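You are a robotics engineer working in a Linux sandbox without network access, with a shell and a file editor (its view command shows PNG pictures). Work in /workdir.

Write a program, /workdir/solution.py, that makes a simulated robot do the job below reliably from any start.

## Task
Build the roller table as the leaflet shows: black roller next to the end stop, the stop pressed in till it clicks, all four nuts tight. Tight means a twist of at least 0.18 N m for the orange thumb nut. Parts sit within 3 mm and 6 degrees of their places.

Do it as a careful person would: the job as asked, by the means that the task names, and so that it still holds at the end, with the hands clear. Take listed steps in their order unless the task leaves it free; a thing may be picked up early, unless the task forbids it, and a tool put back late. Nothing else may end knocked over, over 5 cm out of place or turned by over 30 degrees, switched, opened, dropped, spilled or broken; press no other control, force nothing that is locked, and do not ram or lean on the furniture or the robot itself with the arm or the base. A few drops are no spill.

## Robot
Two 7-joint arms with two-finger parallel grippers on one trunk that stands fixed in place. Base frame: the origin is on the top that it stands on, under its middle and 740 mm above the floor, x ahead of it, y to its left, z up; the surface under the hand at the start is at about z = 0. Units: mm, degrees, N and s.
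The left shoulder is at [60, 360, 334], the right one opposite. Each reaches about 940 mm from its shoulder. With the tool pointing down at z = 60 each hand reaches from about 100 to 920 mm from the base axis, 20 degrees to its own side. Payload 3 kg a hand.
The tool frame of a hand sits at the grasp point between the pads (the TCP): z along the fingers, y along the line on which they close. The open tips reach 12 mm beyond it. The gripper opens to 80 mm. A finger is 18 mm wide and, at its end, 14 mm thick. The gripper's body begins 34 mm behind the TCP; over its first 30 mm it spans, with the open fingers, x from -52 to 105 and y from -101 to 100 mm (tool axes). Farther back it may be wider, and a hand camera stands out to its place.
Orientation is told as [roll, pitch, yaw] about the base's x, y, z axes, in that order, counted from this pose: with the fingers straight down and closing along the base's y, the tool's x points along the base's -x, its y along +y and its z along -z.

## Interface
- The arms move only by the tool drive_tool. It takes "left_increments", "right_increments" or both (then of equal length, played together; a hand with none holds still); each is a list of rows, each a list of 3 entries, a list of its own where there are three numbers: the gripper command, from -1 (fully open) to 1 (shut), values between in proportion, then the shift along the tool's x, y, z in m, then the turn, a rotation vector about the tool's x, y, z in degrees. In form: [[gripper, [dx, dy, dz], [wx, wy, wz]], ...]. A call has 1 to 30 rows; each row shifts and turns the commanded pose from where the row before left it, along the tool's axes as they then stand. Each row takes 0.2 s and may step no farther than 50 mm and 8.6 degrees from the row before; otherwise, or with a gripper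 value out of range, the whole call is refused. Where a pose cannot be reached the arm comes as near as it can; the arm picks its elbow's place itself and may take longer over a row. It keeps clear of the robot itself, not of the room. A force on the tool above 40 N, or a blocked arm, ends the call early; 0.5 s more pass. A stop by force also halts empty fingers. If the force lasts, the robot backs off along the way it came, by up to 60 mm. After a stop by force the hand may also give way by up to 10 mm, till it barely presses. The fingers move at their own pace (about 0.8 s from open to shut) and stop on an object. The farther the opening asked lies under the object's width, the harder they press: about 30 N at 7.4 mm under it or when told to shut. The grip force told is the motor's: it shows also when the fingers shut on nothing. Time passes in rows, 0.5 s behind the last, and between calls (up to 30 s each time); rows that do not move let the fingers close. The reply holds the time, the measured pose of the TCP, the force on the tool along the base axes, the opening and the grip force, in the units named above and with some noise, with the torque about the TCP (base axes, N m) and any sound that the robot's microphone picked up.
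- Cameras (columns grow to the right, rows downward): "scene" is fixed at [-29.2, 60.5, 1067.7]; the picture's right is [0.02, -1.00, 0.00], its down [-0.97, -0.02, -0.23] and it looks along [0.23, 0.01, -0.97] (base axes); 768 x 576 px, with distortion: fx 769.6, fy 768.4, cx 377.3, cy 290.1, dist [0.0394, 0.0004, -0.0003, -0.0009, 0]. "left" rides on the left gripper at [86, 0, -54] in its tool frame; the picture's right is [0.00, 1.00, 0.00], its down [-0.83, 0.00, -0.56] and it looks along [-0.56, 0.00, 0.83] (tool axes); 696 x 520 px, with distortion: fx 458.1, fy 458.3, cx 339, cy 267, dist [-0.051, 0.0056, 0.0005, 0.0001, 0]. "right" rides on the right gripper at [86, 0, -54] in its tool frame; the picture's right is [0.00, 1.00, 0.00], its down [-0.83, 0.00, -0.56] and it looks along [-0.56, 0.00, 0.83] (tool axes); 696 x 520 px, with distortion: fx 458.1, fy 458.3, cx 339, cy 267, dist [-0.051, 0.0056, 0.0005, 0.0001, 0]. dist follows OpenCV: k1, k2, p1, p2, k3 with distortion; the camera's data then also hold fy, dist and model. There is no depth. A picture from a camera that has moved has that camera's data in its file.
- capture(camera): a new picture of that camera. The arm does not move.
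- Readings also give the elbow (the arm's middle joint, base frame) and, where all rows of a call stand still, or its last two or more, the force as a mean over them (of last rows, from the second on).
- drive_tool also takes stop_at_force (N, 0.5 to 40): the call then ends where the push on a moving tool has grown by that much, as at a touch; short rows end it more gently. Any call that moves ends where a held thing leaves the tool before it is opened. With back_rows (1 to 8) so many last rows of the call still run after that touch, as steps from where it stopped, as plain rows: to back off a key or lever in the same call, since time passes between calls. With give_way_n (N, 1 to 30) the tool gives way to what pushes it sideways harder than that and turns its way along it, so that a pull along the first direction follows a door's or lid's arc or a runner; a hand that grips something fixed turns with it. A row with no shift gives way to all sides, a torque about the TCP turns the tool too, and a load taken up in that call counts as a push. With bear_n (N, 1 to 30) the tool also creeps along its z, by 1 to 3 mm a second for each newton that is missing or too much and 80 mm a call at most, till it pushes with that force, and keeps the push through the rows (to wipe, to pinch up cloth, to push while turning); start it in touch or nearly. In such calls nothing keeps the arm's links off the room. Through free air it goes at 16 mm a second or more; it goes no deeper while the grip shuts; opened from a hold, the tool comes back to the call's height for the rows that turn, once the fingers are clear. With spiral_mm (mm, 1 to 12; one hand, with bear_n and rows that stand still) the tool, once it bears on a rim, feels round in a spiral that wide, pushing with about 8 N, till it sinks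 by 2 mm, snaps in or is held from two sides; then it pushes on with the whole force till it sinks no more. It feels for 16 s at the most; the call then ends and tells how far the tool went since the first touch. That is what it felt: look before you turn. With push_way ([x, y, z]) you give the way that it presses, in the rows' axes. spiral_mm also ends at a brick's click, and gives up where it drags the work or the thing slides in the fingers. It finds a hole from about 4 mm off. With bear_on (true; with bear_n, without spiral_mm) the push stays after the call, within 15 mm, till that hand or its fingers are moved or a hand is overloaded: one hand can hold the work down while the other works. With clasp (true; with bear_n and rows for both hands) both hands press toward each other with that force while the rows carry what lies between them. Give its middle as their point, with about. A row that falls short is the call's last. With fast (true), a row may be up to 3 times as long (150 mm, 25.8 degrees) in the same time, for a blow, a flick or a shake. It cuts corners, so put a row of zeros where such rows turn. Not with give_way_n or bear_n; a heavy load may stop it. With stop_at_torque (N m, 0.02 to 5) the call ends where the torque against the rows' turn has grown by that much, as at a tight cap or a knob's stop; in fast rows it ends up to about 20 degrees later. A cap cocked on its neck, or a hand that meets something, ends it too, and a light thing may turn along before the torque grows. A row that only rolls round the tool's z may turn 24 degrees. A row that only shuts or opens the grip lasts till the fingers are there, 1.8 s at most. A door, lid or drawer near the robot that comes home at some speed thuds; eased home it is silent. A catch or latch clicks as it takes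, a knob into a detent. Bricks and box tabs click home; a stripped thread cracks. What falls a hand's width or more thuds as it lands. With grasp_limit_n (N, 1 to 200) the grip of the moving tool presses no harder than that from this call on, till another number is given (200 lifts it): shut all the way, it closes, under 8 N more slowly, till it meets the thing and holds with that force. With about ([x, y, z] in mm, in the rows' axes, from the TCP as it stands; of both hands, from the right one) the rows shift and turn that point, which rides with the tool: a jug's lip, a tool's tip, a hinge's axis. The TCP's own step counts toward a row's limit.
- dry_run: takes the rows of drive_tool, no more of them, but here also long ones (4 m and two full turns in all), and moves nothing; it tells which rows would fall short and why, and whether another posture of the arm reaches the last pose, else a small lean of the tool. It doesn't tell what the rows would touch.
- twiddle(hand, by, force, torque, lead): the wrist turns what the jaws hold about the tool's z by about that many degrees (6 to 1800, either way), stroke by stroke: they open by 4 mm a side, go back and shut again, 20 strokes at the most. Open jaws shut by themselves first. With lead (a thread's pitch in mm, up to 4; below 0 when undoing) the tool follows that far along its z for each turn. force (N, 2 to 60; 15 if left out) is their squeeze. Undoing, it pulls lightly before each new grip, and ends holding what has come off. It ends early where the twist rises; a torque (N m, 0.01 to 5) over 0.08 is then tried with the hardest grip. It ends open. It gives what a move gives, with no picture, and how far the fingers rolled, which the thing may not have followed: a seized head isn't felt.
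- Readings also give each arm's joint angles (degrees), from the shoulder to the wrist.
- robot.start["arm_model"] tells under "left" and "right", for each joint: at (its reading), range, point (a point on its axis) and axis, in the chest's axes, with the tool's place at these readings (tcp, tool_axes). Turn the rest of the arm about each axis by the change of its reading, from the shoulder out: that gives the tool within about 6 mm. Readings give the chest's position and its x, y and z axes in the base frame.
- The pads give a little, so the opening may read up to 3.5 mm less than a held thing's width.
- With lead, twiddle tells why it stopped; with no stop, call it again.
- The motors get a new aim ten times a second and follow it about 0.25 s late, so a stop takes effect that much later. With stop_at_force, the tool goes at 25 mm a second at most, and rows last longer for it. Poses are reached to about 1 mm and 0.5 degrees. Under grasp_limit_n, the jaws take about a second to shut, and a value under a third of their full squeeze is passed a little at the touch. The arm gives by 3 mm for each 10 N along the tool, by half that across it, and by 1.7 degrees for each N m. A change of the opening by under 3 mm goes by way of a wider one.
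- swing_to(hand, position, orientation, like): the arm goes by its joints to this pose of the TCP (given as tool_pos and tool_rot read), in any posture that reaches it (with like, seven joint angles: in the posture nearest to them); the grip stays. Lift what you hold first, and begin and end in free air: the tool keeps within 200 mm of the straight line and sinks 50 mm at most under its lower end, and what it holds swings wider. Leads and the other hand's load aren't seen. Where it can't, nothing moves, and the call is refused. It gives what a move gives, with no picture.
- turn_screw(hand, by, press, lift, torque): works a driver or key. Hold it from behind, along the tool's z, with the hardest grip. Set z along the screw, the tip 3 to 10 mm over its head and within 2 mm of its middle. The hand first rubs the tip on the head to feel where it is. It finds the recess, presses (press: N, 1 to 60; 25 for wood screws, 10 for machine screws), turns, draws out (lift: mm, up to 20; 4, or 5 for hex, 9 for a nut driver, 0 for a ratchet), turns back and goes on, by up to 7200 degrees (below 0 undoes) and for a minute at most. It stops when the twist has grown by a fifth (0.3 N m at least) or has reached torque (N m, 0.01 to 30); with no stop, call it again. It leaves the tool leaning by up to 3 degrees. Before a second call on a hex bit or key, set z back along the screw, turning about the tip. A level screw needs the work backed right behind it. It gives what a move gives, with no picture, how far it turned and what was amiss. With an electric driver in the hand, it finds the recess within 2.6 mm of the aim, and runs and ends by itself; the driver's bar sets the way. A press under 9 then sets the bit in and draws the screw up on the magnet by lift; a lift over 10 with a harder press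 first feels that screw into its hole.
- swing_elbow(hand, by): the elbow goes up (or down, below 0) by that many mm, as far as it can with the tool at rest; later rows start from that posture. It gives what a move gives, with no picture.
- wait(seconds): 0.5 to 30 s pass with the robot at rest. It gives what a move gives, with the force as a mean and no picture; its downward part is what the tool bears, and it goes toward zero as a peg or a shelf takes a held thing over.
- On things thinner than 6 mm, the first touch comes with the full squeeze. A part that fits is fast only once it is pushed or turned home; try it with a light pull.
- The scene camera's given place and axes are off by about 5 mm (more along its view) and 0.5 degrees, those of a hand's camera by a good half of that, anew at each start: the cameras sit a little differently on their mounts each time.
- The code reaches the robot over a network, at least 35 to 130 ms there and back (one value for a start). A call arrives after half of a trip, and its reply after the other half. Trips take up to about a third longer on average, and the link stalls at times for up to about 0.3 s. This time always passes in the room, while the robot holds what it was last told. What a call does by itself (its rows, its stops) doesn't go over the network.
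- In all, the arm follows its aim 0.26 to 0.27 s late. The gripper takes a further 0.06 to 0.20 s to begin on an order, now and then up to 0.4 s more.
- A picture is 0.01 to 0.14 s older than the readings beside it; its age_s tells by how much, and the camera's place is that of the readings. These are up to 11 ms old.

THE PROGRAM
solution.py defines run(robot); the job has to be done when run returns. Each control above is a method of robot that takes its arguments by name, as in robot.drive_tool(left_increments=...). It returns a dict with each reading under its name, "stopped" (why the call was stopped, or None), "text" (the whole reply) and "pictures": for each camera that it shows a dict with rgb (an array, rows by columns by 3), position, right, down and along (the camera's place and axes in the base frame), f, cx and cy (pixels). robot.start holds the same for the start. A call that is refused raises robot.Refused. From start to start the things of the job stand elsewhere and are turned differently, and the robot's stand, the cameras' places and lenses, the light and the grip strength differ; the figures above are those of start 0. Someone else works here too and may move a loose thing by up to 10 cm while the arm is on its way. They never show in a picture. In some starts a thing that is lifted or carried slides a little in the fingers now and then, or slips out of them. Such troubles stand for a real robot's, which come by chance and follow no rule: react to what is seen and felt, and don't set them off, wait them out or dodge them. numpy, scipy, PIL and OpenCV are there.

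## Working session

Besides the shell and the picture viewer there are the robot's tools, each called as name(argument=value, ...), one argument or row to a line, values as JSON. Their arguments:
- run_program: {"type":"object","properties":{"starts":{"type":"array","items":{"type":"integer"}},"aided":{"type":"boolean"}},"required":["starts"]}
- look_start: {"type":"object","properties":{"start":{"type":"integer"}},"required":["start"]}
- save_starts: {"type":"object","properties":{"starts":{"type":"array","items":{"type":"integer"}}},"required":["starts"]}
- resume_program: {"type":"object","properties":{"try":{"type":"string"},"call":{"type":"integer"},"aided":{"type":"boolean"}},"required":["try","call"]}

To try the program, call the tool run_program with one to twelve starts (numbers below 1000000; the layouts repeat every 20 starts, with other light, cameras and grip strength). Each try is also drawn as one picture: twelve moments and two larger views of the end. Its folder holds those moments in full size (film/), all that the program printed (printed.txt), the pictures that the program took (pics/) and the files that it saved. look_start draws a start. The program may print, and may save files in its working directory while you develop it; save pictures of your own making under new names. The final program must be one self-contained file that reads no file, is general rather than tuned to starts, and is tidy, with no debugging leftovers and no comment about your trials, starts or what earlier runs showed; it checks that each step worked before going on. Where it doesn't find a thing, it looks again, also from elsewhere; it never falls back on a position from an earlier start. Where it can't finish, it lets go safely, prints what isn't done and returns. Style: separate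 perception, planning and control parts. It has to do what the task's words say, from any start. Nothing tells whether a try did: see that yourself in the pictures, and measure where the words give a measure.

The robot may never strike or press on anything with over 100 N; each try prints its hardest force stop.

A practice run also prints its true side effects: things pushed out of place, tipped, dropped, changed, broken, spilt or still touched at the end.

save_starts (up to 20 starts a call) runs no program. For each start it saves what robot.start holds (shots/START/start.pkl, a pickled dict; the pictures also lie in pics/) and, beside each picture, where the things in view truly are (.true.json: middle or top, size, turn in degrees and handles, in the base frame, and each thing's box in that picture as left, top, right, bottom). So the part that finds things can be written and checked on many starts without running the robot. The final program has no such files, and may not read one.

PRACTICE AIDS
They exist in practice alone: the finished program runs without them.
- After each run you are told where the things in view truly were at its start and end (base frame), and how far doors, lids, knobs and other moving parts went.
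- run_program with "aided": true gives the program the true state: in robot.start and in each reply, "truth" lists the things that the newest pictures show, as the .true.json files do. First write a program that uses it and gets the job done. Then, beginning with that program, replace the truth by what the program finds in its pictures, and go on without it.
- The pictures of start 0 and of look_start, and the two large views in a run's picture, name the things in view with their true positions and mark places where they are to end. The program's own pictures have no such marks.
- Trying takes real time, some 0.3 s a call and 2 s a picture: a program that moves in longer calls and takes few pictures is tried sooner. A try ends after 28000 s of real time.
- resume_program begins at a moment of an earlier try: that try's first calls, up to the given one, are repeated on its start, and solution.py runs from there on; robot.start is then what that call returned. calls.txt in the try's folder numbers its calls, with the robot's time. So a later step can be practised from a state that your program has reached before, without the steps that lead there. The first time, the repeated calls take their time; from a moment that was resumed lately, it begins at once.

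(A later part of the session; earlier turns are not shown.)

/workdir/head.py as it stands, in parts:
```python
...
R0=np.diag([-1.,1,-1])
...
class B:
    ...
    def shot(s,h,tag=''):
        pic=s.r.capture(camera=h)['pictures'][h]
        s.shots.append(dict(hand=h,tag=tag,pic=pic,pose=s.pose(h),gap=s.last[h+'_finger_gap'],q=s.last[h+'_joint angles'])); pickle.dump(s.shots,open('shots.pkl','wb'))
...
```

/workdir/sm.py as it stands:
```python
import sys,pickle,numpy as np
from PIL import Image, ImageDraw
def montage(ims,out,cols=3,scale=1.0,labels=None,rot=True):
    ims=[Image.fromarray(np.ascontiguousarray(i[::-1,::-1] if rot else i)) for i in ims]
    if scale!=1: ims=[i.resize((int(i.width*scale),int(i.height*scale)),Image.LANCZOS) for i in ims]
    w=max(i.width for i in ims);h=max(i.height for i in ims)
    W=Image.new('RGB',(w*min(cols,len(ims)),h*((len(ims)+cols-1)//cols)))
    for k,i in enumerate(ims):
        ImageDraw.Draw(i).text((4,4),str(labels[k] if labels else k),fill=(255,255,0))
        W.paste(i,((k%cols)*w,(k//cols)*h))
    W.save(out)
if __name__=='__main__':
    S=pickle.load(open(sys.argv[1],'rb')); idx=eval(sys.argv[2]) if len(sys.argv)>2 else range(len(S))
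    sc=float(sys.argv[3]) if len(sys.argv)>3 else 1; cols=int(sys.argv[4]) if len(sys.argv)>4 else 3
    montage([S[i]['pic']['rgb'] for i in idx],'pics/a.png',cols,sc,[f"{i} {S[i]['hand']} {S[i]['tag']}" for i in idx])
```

View /workdir/pics/a.png

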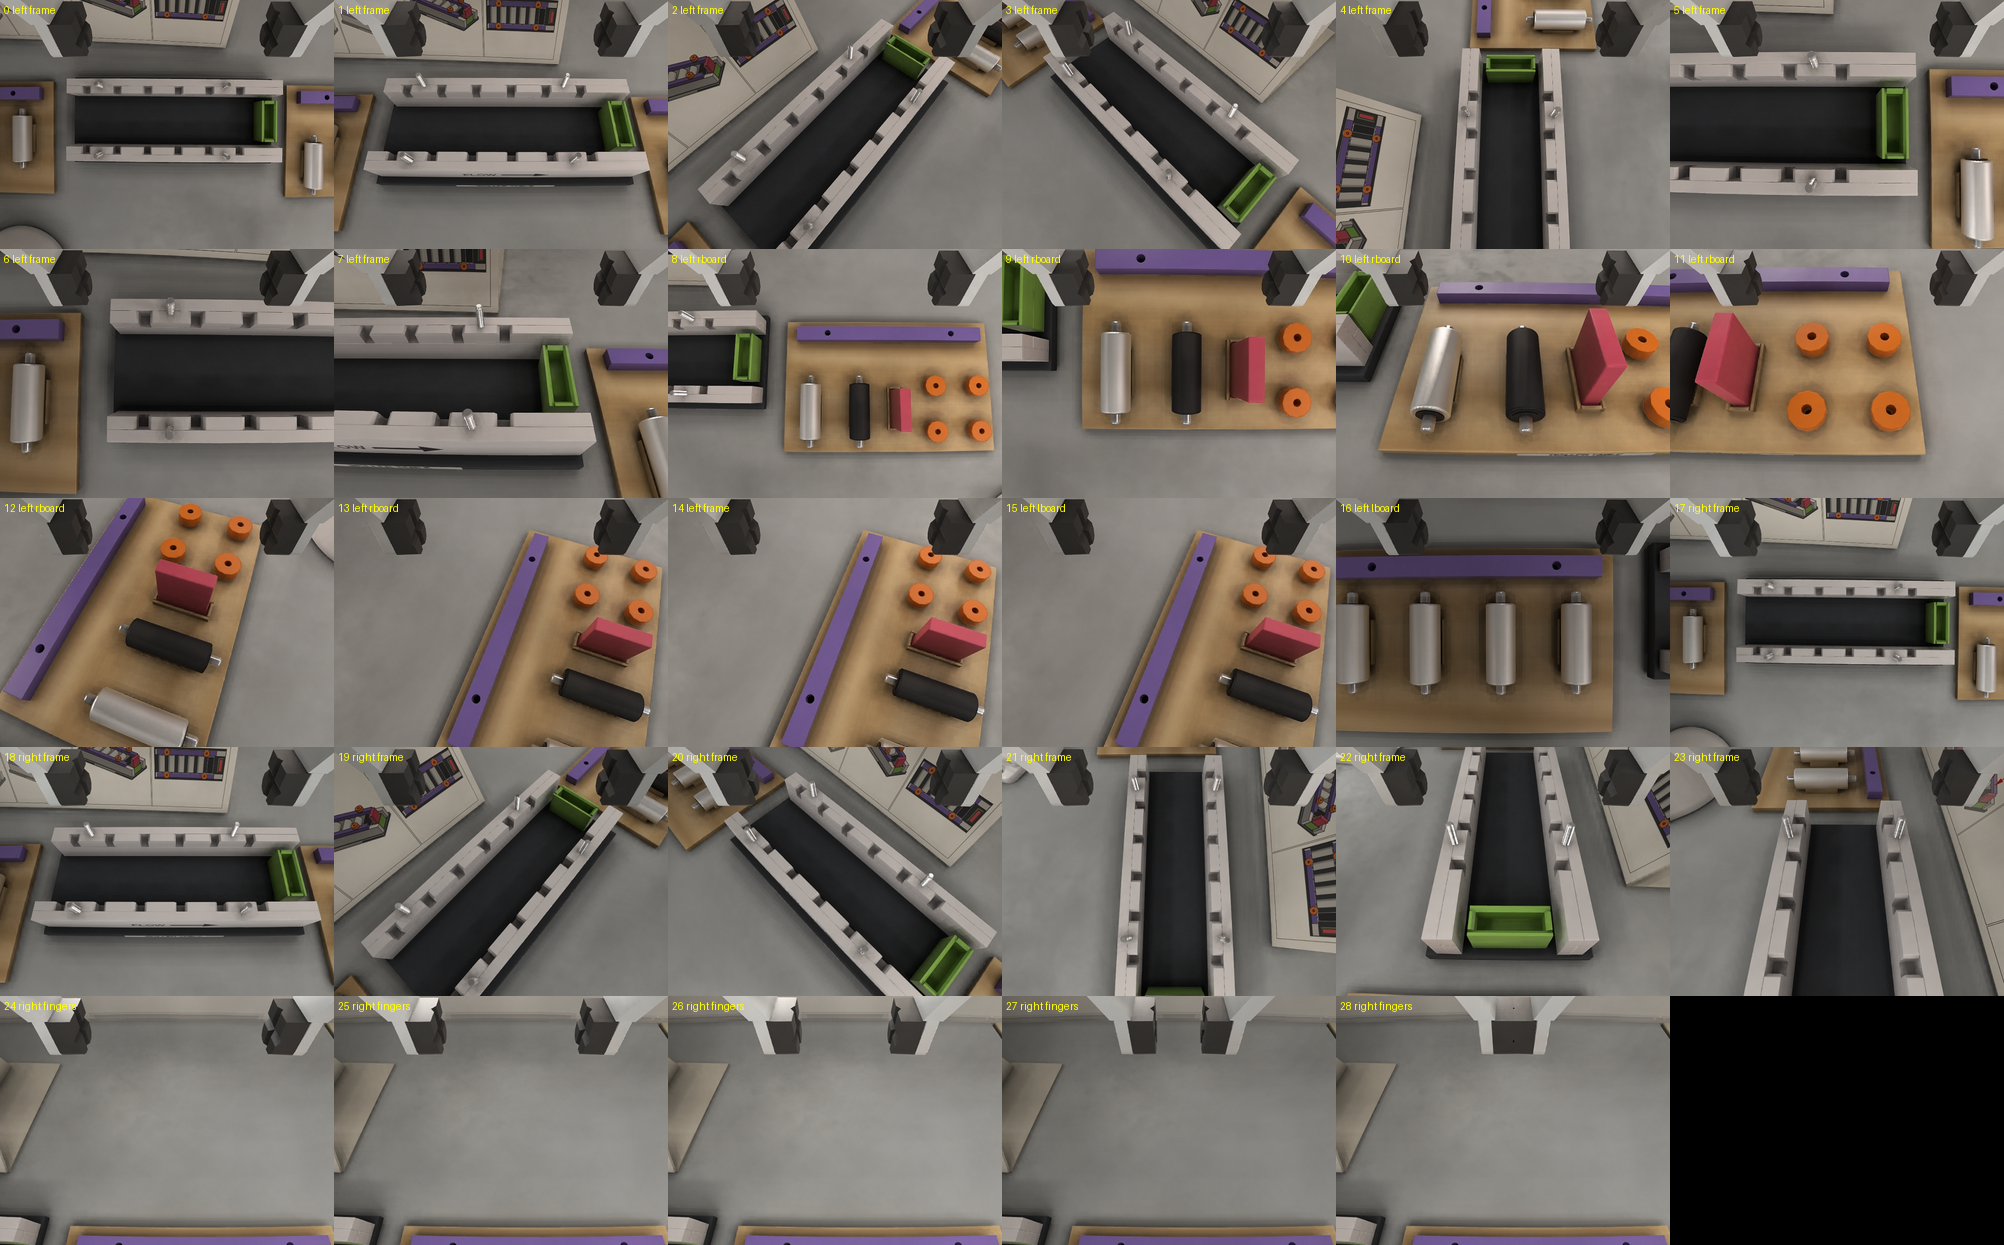

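```bash
cd /workdir; cat > ef.py <<'EOF'
import numpy as np, cv2, pickle
from scipy.spatial.transform import Rotation as Rot
from scipy.optimize import least_squares
np.set_printoptions(precision=2,suppress=True,linewidth=200)
def rv(v): return cv2.Rodrigues(np.asarray(v,float))[0]
def Rz(d): return rv([0,0,np.radians(d)])
CAMR=np.array([[0,1,0],[-0.8272,0,-0.562],[-0.562,0,0.8272]]).T
class V:
    def __init__(s,shot,src='cam'):
        c=shot['pic']; s.hand=shot['hand']; s.rgb=c['rgb']; s.img=cv2.GaussianBlur(c['rgb'].astype(np.float32),(0,0),0.6)
        s.f=np.array([c['f'],c['fy']]); s.c=np.array([c['cx'],c['cy']]); s.dist=np.array(c['dist'],float)
        s.tp,s.tR=shot['pose']; s.gap=shot['gap']
        R=np.array([c['right'],c['down'],c['along']]).T; U,_,W=np.linalg.svd(R); s.cR=U@W; s.cp=np.array(c['position'],float)
        s.use(src)
    def use(s,src):
        if src=='cam': s.R0,s.p0=s.cR,s.cp
        else: s.R0=s.tR@CAMR; s.p0=s.tp+s.tR@np.array([86,0,-54.])
        s.set(np.zeros(6))
    def set(s,d): s.R=s.R0@rv(np.radians(d[3:6])); s.p=s.p0+s.R0@d[:3]; s.intr=d[6:10] if len(d)>6 else np.zeros(4)
    def proj(s,X):
        Y=(X-s.p)@s.R; n=Y[:,:2]/np.maximum(Y[:,2:],1); x,y=n.T; r=x*x+y*y; k1,k2,p1,p2,k3=s.dist; k1=k1+s.intr[3]/100
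        g=1+r*(k1+r*(k2+r*k3))
        return np.c_[x*g+2*p1*x*y+p2*(r+2*x*x),y*g+p1*(r+2*y*y)+2*p2*x*y]*(s.f+s.intr[0])+s.c+s.intr[1:3]
    def infield(s,X):
        Y=(X-s.p)@s.R; uv=s.proj(X)
        ok=(Y[:,2]>10)&(np.hypot(Y[:,0],Y[:,1])<1.2*Y[:,2])&(uv>6).all(1)&(uv[:,0]<689)&(uv[:,1]<513)
        o=s.tR.T@(s.p-s.tp); Q=(X-s.tp)@s.tR
        for sg in (-1,1):
            a=s.gap/2
            for lo,hi in (((-12,a-3,-14),(12,a+18,15)),((-14,a+5,-60),(14,a+36,0))):
                lo,hi=np.array(lo,float),np.array(hi,float)
                if sg<0: lo[1],hi[1]=-hi[1],-lo[1]
                ok&=~hits(o,Q,lo,hi)
        return ok
def hits(o,Q,lo,hi):
    d=Q-o; d=np.where(np.abs(d)<1e-9,1e-9,d); a=(lo-o)/d; b=(hi-o)/d
    t0=np.minimum(a,b).max(1); t1=np.maximum(a,b).min(1)
    return (t0<t1)&(t0<1)&(t1>0)
def measure(v,X,T,rng):
    uv=v.proj(X); t=v.proj(X+0.2*T)-uv; t/=np.linalg.norm(t,axis=1)[:,None]+1e-9; n=np.c_[-t[:,1],t[:,0]]
    s=np.arange(-rng-1,rng+1.01,0.5); prof=0
    for k in (-1.5,0,1.5):
        P=(uv+k*t)[:,None]+s[None,:,None]*n[:,None]
        prof=prof+cv2.remap(v.img,P[...,0].astype(np.float32),P[...,1].astype(np.float32),cv2.INTER_CUBIC)/3
    g=np.linalg.norm(prof[:,2:]-prof[:,:-2],axis=2); s=s[1:-1]
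    pk=(g[:,1:-1]>=g[:,2:])&(g[:,1:-1]>g[:,:-2])
    sc=np.where(pk,np.sqrt(g[:,1:-1])*np.exp(-0.5*(s[1:-1]/(0.7*rng))**2),0); i=sc.argmax(1)+1; r=np.arange(len(X))
    a,b,c=g[r,i-1],g[r,i],g[r,i+1]; off=s[i]+0.25*(a-c)/np.minimum(a-2*b+c,-1e-6)
    return uv+off[:,None]*n,n,np.where(sc.max(1)>0,b,0)
def draw(v,X,scale=2,M=None):
    im=cv2.resize(v.rgb,None,fx=scale,fy=scale,interpolation=cv2.INTER_CUBIC)
    for P,col in ((v.proj(X),(255,0,0)),(M,(0,255,255))):
        if P is None: continue
        for p in (P+0.5)*scale-0.5:
            x,y=np.round(p).astype(int)
            if 0<=x<im.shape[1]-1 and 0<=y<im.shape[0]-1: im[y:y+2,x:x+2]=col
    return im
EOF
cat > geo.py <<'EOF'
from ef import *
import sys
from sm import montage
G0=dict(L=144,vi=35.5,vo=54,zt=47,zb=12,Lb=145,vb=62.5,s0=-110,pitch=40,sw=6.2,sn=4.5,zc=45,vs=44.5,zs=34,gu=129,gw=10.5,gv=27.5,gz=41,gi=6.5,gj=23.5,gc=39,su=-10,sd=80,sv=44,sr=3)
def model(G,cam):
    g=type('g',(),G); E=[]
    def e(name,a,b,n1,n2,n=None):
        a,b=np.array(a,float),np.array(b,float); 
        k=n; t=(np.arange(k)+1)/(k+1); X=a+(b-a)*t[:,None]
        E.append((name,X,np.tile((b-a)/np.linalg.norm(b-a),(k,1)),np.tile(n1,(k,1)),np.tile(n2,(k,1))))
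    Z=(0,0,1)
    for s in (-1,1):
        e('outer',(-g.L,s*g.vo,g.zt),(g.L,s*g.vo,g.zt),Z,(0,s,0),40)
        e('footo',(-g.L,s*g.vo,g.zb),(g.L,s*g.vo,g.zb),(0,s,0),(0,s,0),30)
        e('footi',(-g.L,s*g.vi,g.zb),(110,s*g.vi,g.zb),(0,-s,0),(0,-s,0),30)
        e('baseside',(-g.Lb,s*g.vb,g.zb),(g.Lb,s*g.vb,g.zb),Z,(0,s,0),30)
        e('basebot',(-g.Lb,s*g.vb,0),(g.Lb,s*g.vb,0),(0,s,0),(0,s,0),30)
        e('baseend',(s*g.Lb,-g.vb,g.zb),(s*g.Lb,g.vb,g.zb),Z,(s,0,0),14)
        us=g.s0+g.pitch*np.arange(6); st=np.r_[-g.L,us+g.sw]; en=np.r_[us-g.sw,g.L]
        for a,b in zip(st,en): e('inner',(a,s*g.vi,g.zt),(b,s*g.vi,g.zt),Z,(0,-s,0),5)
        for u in us:
            e('slotback',(u-4,s*g.vs,g.zt),(u+4,s*g.vs,g.zt),Z,(0,-s,0),2)
            e('slotbot',(u-4,s*g.vi,g.zs),(u+4,s*g.vi,g.zs),Z,(0,-s,0),2)
            for k in (-1,1):
                e('slottop',(u+k*g.sw,s*g.vi,g.zt),(u+k*g.sw,s*g.vs,g.zt),Z,Z,3)
                e('slotmid',(u+k*g.sn,s*g.vi,g.zc),(u+k*g.sn,s*g.vs,g.zc),(-k*.7,0,.7),(-k*.7,0,.7),3)
                e('slotvert',(u+k*g.sn,s*g.vi,g.zs),(u+k*g.sn,s*g.vi,g.zc),(0,-s,0),(0,-s,0),3)
        for k in (-1,1):
            e('end',(k*g.L,s*g.vi,g.zt),(k*g.L,s*g.vo,g.zt),Z,(k,0,0),6)
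            e('endv',(k*g.L,s*g.vi,g.zb),(k*g.L,s*g.vi,g.zt),(0,-s,0),(k,0,0),6)
            e('endv',(k*g.L,s*g.vo,g.zb),(k*g.L,s*g.vo,g.zt),(0,s,0),(k,0,0),6)
            e('gv',(g.gu+k*g.gw,s*g.gv,g.zb),(g.gu+k*g.gw,s*g.gv,g.gz),(0,s,0),(k,0,0),6)
            c=np.array([g.su+k*g.sd,s*g.sv,0]); d=cam-c; d[2]=0; d/=np.linalg.norm(d); w=np.array([-d[1],d[0],0])
            for j in (-1,1): e('stud',c+j*g.sr*w+[0,0,50],c+j*g.sr*w+[0,0,69],d,d,6)
        e('gtop',(g.gu+s*g.gw,-g.gv,g.gz),(g.gu+s*g.gw,g.gv,g.gz),Z,(s,0,0),12)
        e('gend',(g.gu-6,s*g.gv,g.gz),(g.gu+6,s*g.gv,g.gz),Z,(0,s,0),4)
        e('gin',(g.gu+s*g.gi,-20,g.gc),(g.gu+s*g.gi,20,g.gc),Z,Z,10)
        e('ginend',(g.gu-5,s*g.gj,g.gc),(g.gu+5,s*g.gj,g.gc),Z,Z,4)
    names=np.concatenate([[x[0]]*len(x[1]) for x in E])
    return names,*[np.vstack([x[i] for x in E]) for i in (1,2,3,4)]
def visible(G,cam,X,N1,N2):
    g=type('g',(),G); d=cam-X; d/=np.linalg.norm(d,axis=1)[:,None]
    ok=np.maximum((d*N1).sum(1),(d*N2).sum(1))>0.12
    boxes=[((g.gu-g.gw,-g.gv,0),(g.gu-g.gi,g.gv,g.gz-2)),((g.gu+g.gi,-g.gv,0),(g.gu+g.gw,g.gv,g.gz-2)),((g.gu-g.gw,-g.gv,0),(g.gu+g.gw,g.gv,g.gz-4)),((-g.Lb,-g.vb,0),(g.Lb,g.vb,g.zb))]
    us=g.s0+g.pitch*np.arange(6); st=np.r_[-g.L,us+g.sn]; en=np.r_[us-g.sn,g.L]
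    for s in (-1,1):
        f=lambda a,b,c,d,z:((a,min(s*c,s*d),0),(b,max(s*c,s*d),z))
        boxes+=[f(-g.L,g.L,g.vs,g.vo,g.zt),f(-g.L,g.L,g.vi,g.vo,g.zs)]+[f(a,b,g.vi,g.vo,g.zc) for a,b in zip(st,en)]
    for lo,hi in boxes: ok&=~hits(cam,X,np.array(lo)+0.3,np.array(hi)-0.3)
    return ok
if __name__=='__main__':
    S=pickle.load(open('runs/003_start0/shots.pkl','rb')); src=sys.argv[1]
    views=[V(s,src) for s in S if s['tag']=='frame']; del views[8]
    keys=list(G0); hid={'left':0,'right':1}; nv=len(views)
    def unpack(x):
        G=dict(zip(keys,x[:len(keys)])); o=len(keys); p=x[o:o+3]; R=Rz(x[o+3])@rv(np.radians([x[o+4],x[o+5],0])); o+=6
        for i,v in enumerate(views): v.set(np.r_[x[o+6*hid[v.hand]:][:6]+x[o+16+6*i:][:6],x[o+12:o+16]])
        return G,p,R
    x0=np.r_[list(G0.values()),297,126,0,-90,0,0,np.zeros(16+6*nv)]; x=x0.copy(); o=len(keys)
    for it,(rng,pv,pg) in enumerate([(9,3,.05),(6,3,.05),(4,1,1),(3,1,3),(2.5,.5,3),(2,.5,3),(2,float(sys.argv[2]),3),(2,float(sys.argv[2]),3)]):
        G,p,R=unpack(x); obs=[]
        for v in views:
            cam=R.T@(v.p-p); nm,X,T,N1,N2=model(G,cam); ok=visible(G,cam,X,N1,N2)&v.infield(X@R.T+p)
            if it<2: ok&=np.isin(nm,['outer','inner','end','gtop','footi','baseend','baseside'])
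            idx=np.flatnonzero(ok); m,n,st=measure(v,X[idx]@R.T+p,T[idx]@R.T,rng); k=st>4
            obs.append((cam,idx[k],m[k],n[k],nm[idx[k]]))
        sig=np.r_[np.full(o,pg),5,5,2,3,.001,.001,np.tile([4,4,4,.5,.5,.5],2),np.full(4,float(sys.argv[3])),np.tile(np.array([1,1,1,.15,.15,.15])*pv,nv)]
        def rs(x,cache={}):
            G,p,R=unpack(x); out=[]
            for i,(v,(cam,idx,m,n,_)) in enumerate(zip(views,obs)):
                key=(i,it,x[:o].tobytes())
                if key not in cache: cache[key]=model(G,cam)[1]
                out.append(((v.proj(cache[key][idx]@R.T+p)-m)*n).sum(1))
            return np.concatenate(out)
        for k in range(3):
            r=rs(x); w=1/np.sqrt(1+(r/(0.2*rng))**2)
            if k==0: J=np.array([(rs(x+1e-3*np.eye(len(x))[j])-r)/1e-3 for j in range(len(x))]).T
            A=np.vstack([J*w[:,None],np.diag(1/sig)]); x=x-np.linalg.lstsq(A,np.r_[r*w,(x-x0)/sig],rcond=None)[0]
        r=rs(x); print(it,len(r),np.median(np.abs(r)).round(3),x[o:o+6])
    G,p,R=unpack(x); print({k:round(float(a),2) for k,a in G.items()}); print(x[o+6:o+18].reshape(2,6),x[o+18:o+22]); 
    if float(sys.argv[2])>.1:
        for i,v in enumerate(views): print(x[o+22+6*i:][:6], v.R0.T@(v.cp-(v.tp+v.tR@[86,0,-54])), np.degrees(Rot.from_matrix((v.tR@CAMR).T@v.cR).as_rotvec()))
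    nm=np.concatenate([q[4] for q in obs]); print({str(k):round(float(np.median(np.abs(r[nm==k]))),2) for k in set(nm)})
    montage([draw(views[i],model(G,obs[i][0])[1][obs[i][1]]@R.T+p,1.5) for i in (1,5,7,13)],'pics/a.png',2)
EOF
time python3 geo.py cam 1 0.001;  python3 geo.py cam 0.001 0.001 | tail -5; python3 geo.py tool 0.001 0.001 | tail -5
```

```text
0 3242 0.847 [293.1  122.77  -0.15 -90.67   0.     0.  ]
1 3116 0.479 [294.61 124.73   0.61 -90.68   0.     0.  ]
2 6525 0.573 [294.72 125.48   0.33 -90.54   0.     0.  ]
3 6274 0.424 [295.18 125.76   0.27 -90.37   0.     0.  ]
4 6136 0.352 [295.51 126.07   0.86 -90.2    0.     0.  ]
5 6040 0.267 [295.75 125.75   1.32 -90.26  -0.     0.  ]
6 6095 0.232 [295.98 125.5    1.2  -90.34  -0.     0.  ]
7 6129 0.219 [296.   125.35   1.21 -90.37  -0.     0.  ]
{'L': 142.67, 'vi': 35.29, 'vo': 54.44, 'zt': 47.09, 'zb': 10.9, 'Lb': 144.91, 'vb': 63.08, 's0': -112.27, 'pitch': 40.05, 'sw': 5.42, 'sn': 4.48, 'zc': 44.91, 'vs': 44.96, 'zs': 34.35, 'gu': 127.71, 'gw': 10.43, 'gv': 27.57, 'gz': 41.04, 'gi': 6.45, 'gj': 23.57, 'gc': 39.09, 'su': -11.69, 'sd': 79.59, 'sv': 43.41, 'sr': 2.35}
[[ 2.56 -0.17  1.55  0.18 -0.01 -0.04]
 [ 2.78  0.06  2.03 -0.21 -0.05 -0.1 ]] [ 0. -0.  0.  0.]
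[ 0.72  0.37 -0.53 -0.02  0.1   0.01] [-0.53 -0.49  0.27] [-0.06  0.05  0.05]
[ 0.92 -0.34  0.06 -0.03  0.07  0.01] [-0.39 -0.37 -0.07] [0.04 0.   0.06]
[ 0.28 -0.45 -0.6   0.03  0.03 -0.02] [-0.26 -0.13  0.46] [0.01 0.08 0.04]
[-0.28 -0.16 -0.32  0.06  0.01  0.02] [ 0.12 -1.2  -0.12] [-0.11  0.03  0.01]
[-0.26 -0.13 -0.06  0.01 -0.03 -0.01] [-0.1   0.04  0.36] [ 0.05 -0.    0.09]
[ 0.33  0.37  0.69 -0.01  0.01 -0.  ] [-0.26 -0.51  0.28] [-0.    0.09  0.1 ]
[ 0.77  0.37  0.57 -0.03 -0.02  0.02] [-0.49 -0.67  0.16] [-0.    0.05  0.04]
[-2.33 -0.04  0.29  0.01 -0.16 -0.04] [-0.4  -0.87 -0.29] [-0.01  0.04  0.09]
[-0.37 -0.07  1.68 -0.11  0.    0.03] [-0.96  0.37 -0.01] [-0.06  0.12  0.08]
[-0.47 -0.27  1.43 -0.05  0.03  0.03] [-0.92  0.36  0.03] [0.   0.04 0.04]
[ 0.36 -0.86  1.17 -0.03  0.04 -0.04] [-0.12  0.65  0.13] [0.1  0.01 0.11]
[ 0.04 -1.01  1.37  0.09 -0.07  0.02] [-0.88 -0.11 -0.63] [-0.09  0.09  0.1 ]
[ 0.59 -0.3  -3.42  0.13 -0.03 -0.07] [-0.51 -0.54 -0.28] [-0.05  0.    0.05]
[ 0.    1.85 -0.92 -0.05 -0.02  0.01] [-0.3  -0.69 -0.77] [-0.11 -0.05  0.01]
[ 0.03  0.65 -1.18  0.    0.04  0.02] [-0.3  -0.52 -0.66] [-0.11 -0.04  0.03]
{'gin': 0.14, 'outer': 0.15, 'end': 0.11, 'slotmid': 0.74, 'slotbot': 0.23, 'basebot': 0.24, 'footo': 0.11, 'gv': 0.25, 'stud': 0.62, 'footi': 0.09, 'inner': 0.13, 'baseend': 1.14, 'gtop': 0.1, 'baseside': 0.23, 'slottop': 0.49, 'ginend': 0.15, 'slotvert': 1.07, 'endv': 0.36, 'gend': 0.11, 'slotback': 0.13}
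7 6745 0.438 [296.41 124.43   2.38 -90.38   0.     0.  ]
{'L': 141.66, 'vi': 34.99, 'vo': 53.98, 'zt': 47.32, 'zb': 11.36, 'Lb': 144.91, 'vb': 62.54, 's0': -112.62, 'pitch': 39.64, 'sw': 4.97, 'sn': 4.31, 'zc': 46.47, 'vs': 44.59, 'zs': 34.58, 'gu': 126.87, 'gw': 10.21, 'gv': 27.4, 'gz': 41.3, 'gi': 6.48, 'gj': 23.36, 'gc': 39.39, 'su': -12.9, 'sd': 78.5, 'sv': 43.15, 'sr': 2.32}
[[ 2.38  0.95  2.24  0.23  0.04 -0.03]
 [ 3.09  1.13  3.01 -0.13 -0.03 -0.1 ]] [0. 0. 0. 0.]
{'stud': 0.69, 'gend': 0.17, 'gv': 0.21, 'slotvert': 1.07, 'endv': 0.61, 'baseside': 0.36, 'basebot': 0.19, 'slottop': 0.91, 'footo': 0.5, 'gin': 0.46, 'baseend': 1.22, 'ginend': 0.22, 'footi': 0.22, 'outer': 0.28, 'inner': 0.2, 'slotbot': 0.27, 'gtop': 0.4, 'slotmid': 1.13, 'slotback': 0.22, 'end': 0.53}
7 7018 0.332 [296.73 124.42   3.56 -90.39  -0.     0.  ]
{'L': 141.73, 'vi': 35.04, 'vo': 54.01, 'zt': 46.77, 'zb': 10.94, 'Lb': 143.27, 'vb': 62.57, 's0': -113.06, 'pitch': 39.56, 'sw': 5.12, 'sn': 4.36, 'zc': 47.09, 'vs': 44.63, 'zs': 34.08, 'gu': 126.5, 'gw': 10.43, 'gv': 27.38, 'gz': 40.97, 'gi': 6.61, 'gj': 23.41, 'gc': 38.97, 'su': -13.39, 'sd': 78.08, 'sv': 43.28, 'sr': 2.24}
[[ 2.43  0.35  1.63  0.1   0.08  0.04]
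 [ 2.29  1.46  3.83 -0.28  0.14  0.01]] [ 0. -0. -0. -0.]
{'footi': 0.14, 'gend': 0.21, 'gin': 0.43, 'end': 0.4, 'ginend': 0.2, 'baseend': 0.61, 'slotback': 0.16, 'gv': 0.36, 'stud': 0.78, 'slotmid': 0.77, 'baseside': 0.4, 'outer': 0.19, 'slottop': 1.03, 'endv': 0.33, 'gtop': 0.35, 'basebot': 0.41, 'inner': 0.18, 'slotbot': 0.22, 'slotvert': 0.73, 'footo': 0.19}
real	0m15.335s
user	0m17.051s
sys	0m0.271s
```

View /workdir/pics/a.png

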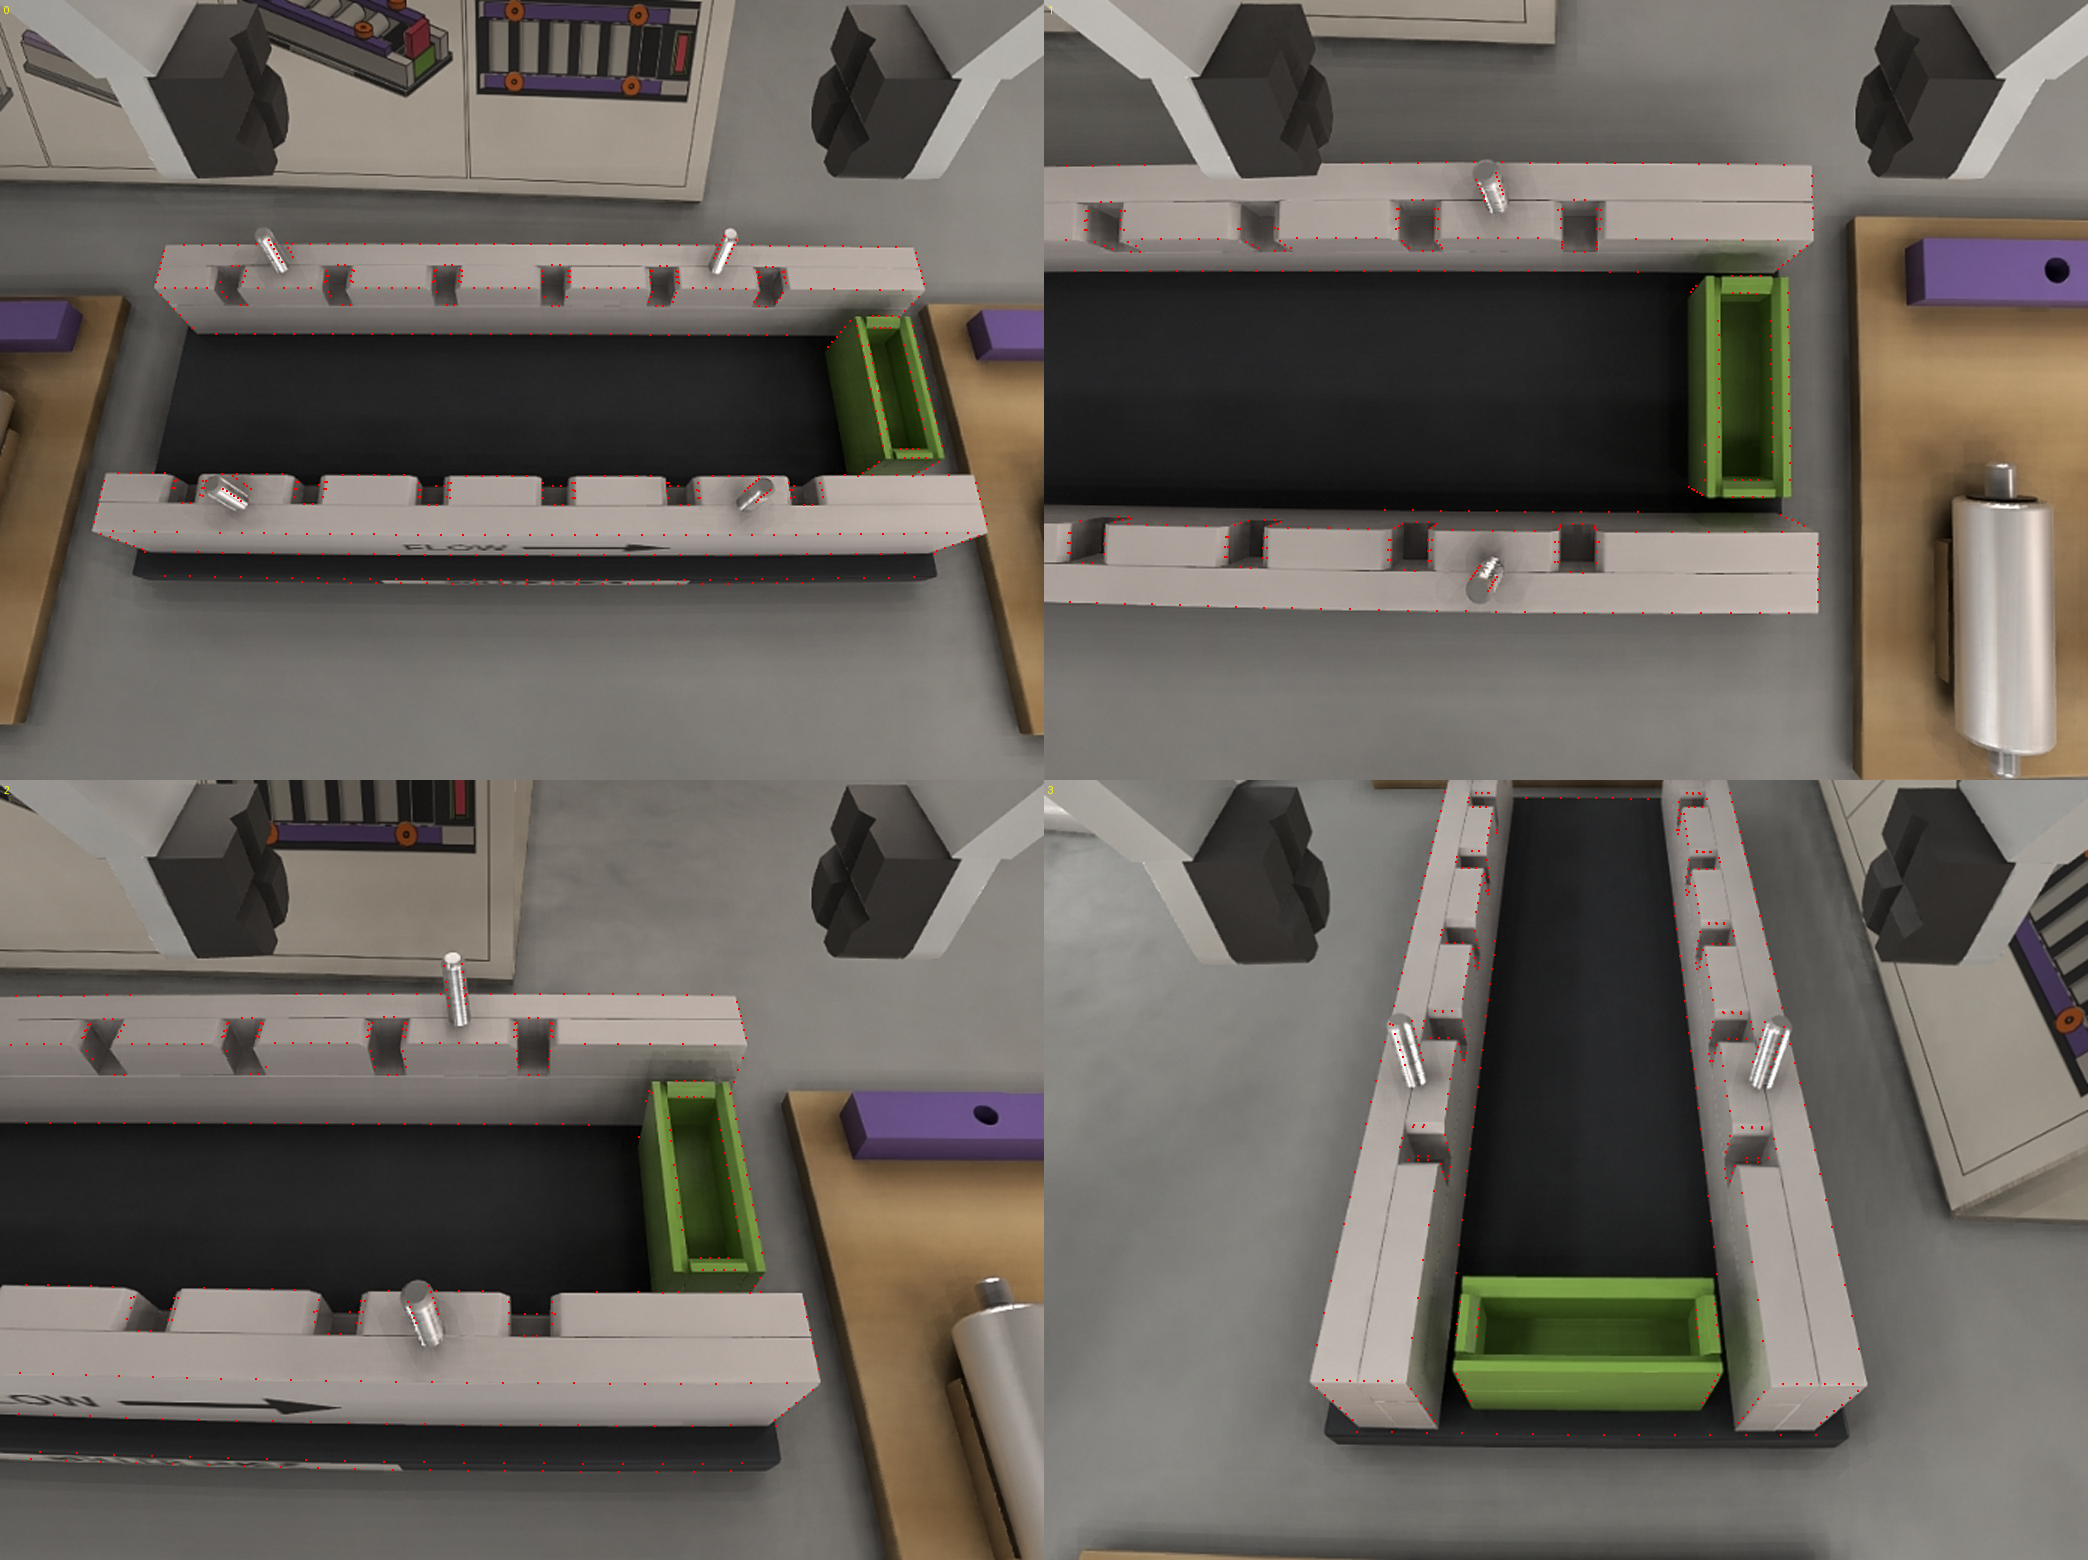

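```bash
cd /workdir; python3 - <<'EOF'
import re
s=open('geo.py').read()
s=s.replace("G0=dict(L=144,vi=35.5,vo=54,zt=47,zb=12,Lb=145,vb=62.5,s0=-110,pitch=40,sw=6.2,sn=4.5,zc=45,vs=44.5,zs=34,gu=129,gw=10.5,gv=27.5,gz=41,gi=6.5,gj=23.5,gc=39,su=-10,sd=80,sv=44,sr=3)",
"G0=dict(L=141,vi=35,vo=54,zt=47,zb=11,Lb=145,vb=62.5,s0=-113,pitch=40,sw=6.2,sn=4.5,zc=45,vs=44.5,zs=34,gu=126,gw=10.5,gv=27.5,gz=41,gi=6.5,gj=23.5,gc=39,su=-13,sd=79,sv=44,sr=3)")
s=s.replace("[(9,3,.05),(6,3,.05),(4,1,1),(3,1,3),(2.5,.5,3),(2,.5,3),(2,float(sys.argv[2]),3),(2,float(sys.argv[2]),3)]","[(12,3,.05),(9,3,1),(7,1,3),(6,1,3),(5,.5,3),(5,.5,3),(4,.5,3),(4,.5,3)]+[(3,float(sys.argv[2]),3)]*4+[(2,float(sys.argv[2]),3)]*2")
s=s.replace("r=rs(x); print(it,len(r)","r=rs(x); it>12 and print(it,len(r)")
open('geo.py','w').write(s)
EOF
python3 geo.py tool 0.5 0.001;  python3 geo.py cam 0.001 0.001 | tail -5; python3 geo.py tool 0.001 5 | tail -5; python3 geo.py tool 0.001 0.001 | tail -5
```

```text
13 7410 0.178 [297.04 124.28   1.79 -90.31  -0.    -0.  ]
{'L': 142.09, 'vi': 35.2, 'vo': 54.3, 'zt': 47.4, 'zb': 11.45, 'Lb': 146.45, 'vb': 62.86, 's0': -115.14, 'pitch': 39.97, 'sw': 4.42, 'sn': 4.41, 'zc': 47.03, 'vs': 44.86, 'zs': 34.79, 'gu': 123.68, 'gw': 9.32, 'gv': 27.57, 'gz': 41.11, 'gi': 7.44, 'gj': 23.04, 'gc': 42.96, 'su': -15.12, 'sd': 79.5, 'sv': 44.06, 'sr': 2.21}
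[[ 2.49  0.75  1.72  0.18  0.02 -0.04]
 [ 2.3   1.42  4.01 -0.32  0.1  -0.07]] [ 0.  0. -0.  0.]
[-0.18  0.19 -0.2  -0.04 -0.   -0.01] [-0.53 -0.49  0.27] [-0.06  0.05  0.05]
[-0.22 -0.31  0.08 -0.   -0.01 -0.  ] [-0.38 -0.37 -0.07] [0.04 0.   0.06]
[ 0.03  0.38  0.18 -0.02  0.04 -0.05] [-0.26 -0.13  0.46] [0.01 0.08 0.04]
[ 0.19 -0.12 -0.04  0.   -0.01 -0.01] [ 0.12 -1.2  -0.12] [-0.11  0.03  0.01]
[ 0.43 -0.05 -0.    0.02  0.02  0.03] [-0.1   0.03  0.36] [ 0.05 -0.    0.09]
[-0.02  0.22  0.09 -0.    0.    0.04] [-0.25 -0.51  0.28] [-0.    0.09  0.1 ]
[-0.24 -0.03 -0.03  0.02 -0.   -0.03] [-0.49 -0.67  0.16] [-0.    0.05  0.04]
[ 0.05 -0.27 -0.05  0.03 -0.03  0.02] [-0.4  -0.87 -0.29] [-0.01  0.04  0.09]
[ 0.06  0.04 -0.07 -0.04  0.02  0.03] [-0.96  0.37 -0.  ] [-0.06  0.12  0.08]
[-0.05 -0.32 -0.07 -0.02 -0.01 -0.03] [-0.92  0.36  0.03] [0.   0.04 0.04]
[-0.03 -0.01 -0.06  0.03  0.    0.01] [-0.12  0.65  0.14] [0.1  0.01 0.11]
[ 0.44 -0.03 -0.36 -0.01  0.01  0.04] [-0.88 -0.11 -0.63] [-0.09  0.09  0.1 ]
[ 0.03 -0.06 -0.01  0.03 -0.03 -0.03] [-0.51 -0.54 -0.28] [-0.05  0.    0.05]
[-0.32  0.29  0.34 -0.    0.01 -0.  ] [-0.3  -0.69 -0.77] [-0.11 -0.05  0.01]
[-0.08  0.12  0.29  0.01 -0.   -0.02] [-0.3  -0.52 -0.66] [-0.11 -0.04  0.03]
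{'end': 0.5, 'gtop': 0.13, 'slottop': 0.23, 'slotmid': 0.14, 'basebot': 0.22, 'footi': 0.07, 'inner': 0.13, 'gv': 0.9, 'stud': 0.55, 'slotvert': 0.43, 'endv': 0.29, 'slotbot': 0.16, 'baseend': 0.33, 'gend': 0.2, 'slotback': 0.1, 'gin': 0.11, 'ginend': 0.45, 'footo': 0.12, 'baseside': 0.27, 'outer': 0.11}
13 7399 0.346 [296.96 123.96   1.51 -90.38  -0.     0.  ]
{'L': 141.66, 'vi': 35.1, 'vo': 54.08, 'zt': 48.04, 'zb': 12.21, 'Lb': 145.94, 'vb': 62.52, 's0': -115.16, 'pitch': 39.94, 'sw': 4.4, 'sn': 4.42, 'zc': 46.79, 'vs': 44.71, 'zs': 35.5, 'gu': 123.53, 'gw': 9.62, 'gv': 27.68, 'gz': 40.34, 'gi': 7.23, 'gj': 23.19, 'gc': 42.12, 'su': -15.39, 'sd': 79.58, 'sv': 43.74, 'sr': 2.27}
[[ 2.48  1.42  2.    0.22  0.   -0.02]
 [ 2.71  1.74  4.81 -0.17  0.08 -0.07]] [-0. -0.  0. -0.]
{'baseside': 0.39, 'gtop': 0.48, 'slotbot': 0.23, 'slotmid': 0.31, 'endv': 0.3, 'slotback': 0.3, 'end': 0.35, 'slottop': 0.61, 'footo': 0.39, 'gend': 0.51, 'inner': 0.27, 'slotvert': 0.29, 'basebot': 0.24, 'stud': 0.56, 'outer': 0.25, 'footi': 0.21, 'baseend': 0.39, 'gin': 0.42, 'ginend': 0.89, 'gv': 1.03}
13 7509 0.283 [296.8  124.34   3.37 -90.4   -0.     0.  ]
{'L': 141.79, 'vi': 35.11, 'vo': 54.09, 'zt': 46.89, 'zb': 11.08, 'Lb': 146.15, 'vb': 62.62, 's0': -115.34, 'pitch': 40.01, 'sw': 4.42, 'sn': 4.43, 'zc': 45.43, 'vs': 44.7, 'zs': 34.28, 'gu': 124.56, 'gw': 8.09, 'gv': 27.47, 'gz': 40.91, 'gi': 8.05, 'gj': 23.21, 'gc': 40.64, 'su': -15.12, 'sd': 79.83, 'sv': 44.09, 'sr': 2.0}
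[[ 2.57  0.37  1.78  0.1  -0.07  0.05]
 [ 2.12  1.59  4.09 -0.27  0.07  0.03]] [-0.97 -0.81 -0.11  0.11]
{'baseside': 0.35, 'outer': 0.18, 'slottop': 0.69, 'gv': 0.21, 'ginend': 0.53, 'gin': 0.49, 'footo': 0.1, 'slotmid': 0.39, 'endv': 0.22, 'inner': 0.18, 'end': 0.4, 'slotback': 0.18, 'slotvert': 0.24, 'baseend': 0.43, 'gtop': 0.38, 'stud': 0.62, 'slotbot': 0.19, 'gend': 0.15, 'basebot': 0.33, 'footi': 0.15}
13 7384 0.304 [296.8  124.34   3.02 -90.4   -0.     0.  ]
{'L': 141.77, 'vi': 35.11, 'vo': 54.09, 'zt': 47.23, 'zb': 11.4, 'Lb': 146.16, 'vb': 62.58, 's0': -115.33, 'pitch': 40.01, 'sw': 4.41, 'sn': 4.43, 'zc': 45.78, 'vs': 44.71, 'zs': 34.63, 'gu': 123.82, 'gw': 9.45, 'gv': 27.66, 'gz': 39.5, 'gi': 7.43, 'gj': 23.14, 'gc': 41.48, 'su': -15.2, 'sd': 79.35, 'sv': 43.9, 'sr': 2.33}
[[ 2.59  0.39  1.41  0.09  0.01  0.06]
 [ 2.13  1.7   3.71 -0.26  0.17  0.03]] [-0. -0.  0.  0.]
{'ginend': 0.81, 'slottop': 0.68, 'basebot': 0.35, 'gv': 1.06, 'gtop': 0.33, 'baseend': 0.46, 'stud': 0.61, 'end': 0.36, 'endv': 0.23, 'inner': 0.19, 'footi': 0.15, 'slotmid': 0.36, 'gend': 0.42, 'baseside': 0.36, 'outer': 0.18, 'slotvert': 0.24, 'footo': 0.09, 'slotback': 0.2, 'slotbot': 0.2, 'gin': 0.37}
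```

```bash
cd /workdir; python3 - <<'EOF'
s=open('geo.py').read()
s=s.replace("G0=dict(L=141,vi=35,vo=54,zt=47,zb=11,Lb=145,vb=62.5,s0=-113,pitch=40,sw=6.2,sn=4.5,zc=45,vs=44.5,zs=34,gu=126,gw=10.5,gv=27.5,gz=41,gi=6.5,gj=23.5,gc=39,su=-13,sd=79,sv=44,sr=3)",
"G0=dict(L=141.5,vi=35,vo=54,zt=47,zb=11,Lb=145,vb=62.5,s0=-115,pitch=40,sw=6.2,sn=4.4,zc=45,vs=44.6,zs=34.5,gu=125,gw=10.5,gv=27.5,gz=41,gi=6.5,gj=23.5,gc=39,su=-15,sd=80,sv=44,sr=3)")
s=s.replace("[(12,3,.05),(9,3,1),(7,1,3),(6,1,3),(5,.5,3),(5,.5,3),(4,.5,3),(4,.5,3)]","[(9,3,.01),(6,3,.01),(5,1,.01),(4,1,.01),(3,.5,.01),(3,.5,.1),(3,.5,1),(3,.5,3)]")
s=s.replace("297,126,0,-90,0,0,np.zeros(16+6*nv)]; x=x0.copy()","297,124.3,2,-90.35,0,0,np.zeros(16+6*nv)]; x=x0.copy(); x[len(keys)+6:][:12]=[2.5,.7,1.7,.18,0,0,2.3,1.4,4,-.3,.1,0]")
s+='''
    ims=[]
    for i,z,(u0,u1) in ((5,G['zt'],(40,160)),(6,G['zt'],(-160,-40)),(5,G['gz'],(40,160)),(13,G['zt'],(40,160))):
        uu,vv=np.meshgrid(np.arange(u0,u1,1/7),np.arange(66,-66,-1/7)); P=views[i].proj(np.c_[uu.ravel(),vv.ravel(),np.full(uu.size,z)]@R.T+p).astype(np.float32)
        im=cv2.remap(views[i].rgb,P[:,0].reshape(uu.shape),P[:,1].reshape(uu.shape),cv2.INTER_CUBIC)
        for u in range(u0,u1,5):
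            im[::(3 if u%10==0 else 8),(u-u0)*7]=(255,0,0)
            if u%10==0: cv2.putText(im,str(u),((u-u0)*7,460),0,.4,(255,255,0))
        for w in range(-60,61,10): im[(66-w)*7,::4]=(255,0,0); cv2.putText(im,str(w),(0,(66-w)*7),0,.4,(255,255,0))
        ims.append(im)
    montage(ims,'pics/b.png',2,rot=False)
'''
open('geo.py','w').write(s)
EOF
python3 geo.py tool 0.5 0.001 | cut -c1-600
```

```text
13 7605 0.123 [296.75 124.16   3.26 -90.37  -0.     0.  ]
{'L': 141.56, 'vi': 35.05, 'vo': 53.96, 'zt': 46.74, 'zb': 10.77, 'Lb': 145.96, 'vb': 62.54, 's0': -115.5, 'pitch': 40.03, 'sw': 6.22, 'sn': 4.42, 'zc': 44.92, 'vs': 44.6, 'zs': 34.03, 'gu': 125.64, 'gw': 9.37, 'gv': 27.41, 'gz': 40.78, 'gi': 7.45, 'gj': 23.4, 'gc': 38.8, 'su': -15.54, 'sd': 80.04, 'sv': 44.11, 'sr': 2.86}
[[ 2.67  0.39  2.09  0.12 -0.03  0.01]
 [ 2.64  1.12  4.27 -0.36  0.05 -0.02]] [ 0. -0. -0. -0.]
[-0.02  0.12 -0.11 -0.01 -0.02 -0.  ] [-0.53 -0.49  0.27] [-0.06  0.05  0.05]
[-0.1  -0.03  0.09  0.02 -0.02  0.  ] [-0.38 -0.37 -0.07] [0.04 0.   0.06]
[ 0.14  0.19  0.17 -0.03  0.04 -0.01] [-0.26 -0.13  0.46] [0.01 0.08 0.04]
[ 0.13 -0.14 -0.01  0.01 -0.01 -0.04] [ 0.12 -1.2  -0.12] [-0.11  0.03  0.01]
[ 0.19 -0.09 -0.06  0.01 -0.    0.02] [-0.1   0.03  0.36] [ 0.05 -0.    0.09]
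[-0.11  0.03  0.03 -0.01  0.01  0.04] [-0.25 -0.51  0.28] [-0.    0.09  0.1 ]
[-0.04 -0.04 -0.04  0.   -0.   -0.01] [-0.49 -0.67  0.16] [-0.    0.05  0.04]
[-0.15 -0.04 -0.05  0.01 -0.    0.  ] [-0.4  -0.87 -0.29] [-0.01  0.04  0.09]
[ 0.08 -0.03  0.11 -0.02  0.01  0.03] [-0.96  0.37 -0.  ] [-0.06  0.12  0.08]
[-0.09 -0.06  0.02 -0.01 -0.02 -0.03] [-0.92  0.36  0.03] [0.   0.04 0.04]
[-0.05 -0.15 -0.01  0.03  0.    0.04] [-0.12  0.65  0.14] [0.1  0.01 0.11]
[ 0.21  0.02 -0.31 -0.01  0.01  0.01] [-0.88 -0.11 -0.63] [-0.09  0.09  0.1 ]
[ 0.1   0.01  0.19  0.03 -0.02 -0.02] [-0.51 -0.54 -0.28] [-0.05  0.    0.05]
[-0.13  0.05  0.01 -0.01  0.01 -0.02] [-0.3  -0.69 -0.77] [-0.11 -0.05  0.01]
[-0.09  0.18  0.06 -0.01  0.01 -0.02] [-0.3  -0.52 -0.66] [-0.11 -0.04  0.03]
{'footo': 0.09, 'gin': 0.12, 'slotback': 0.1, 'slotvert': 0.13, 'baseend': 0.28, 'stud': 0.43, 'endv': 0.09, 'gend': 0.09, 'slotbot': 0.12, 'gtop': 0.06, 'ginend': 0.1, 'slottop': 0.24, 'inner': 0.08, 'end': 0.11, 'slotmid': 0.12, 'outer': 0.1, 'basebot': 0.32, 'baseside': 0.21, 'gv': 0.15, 'footi': 0.07}
```

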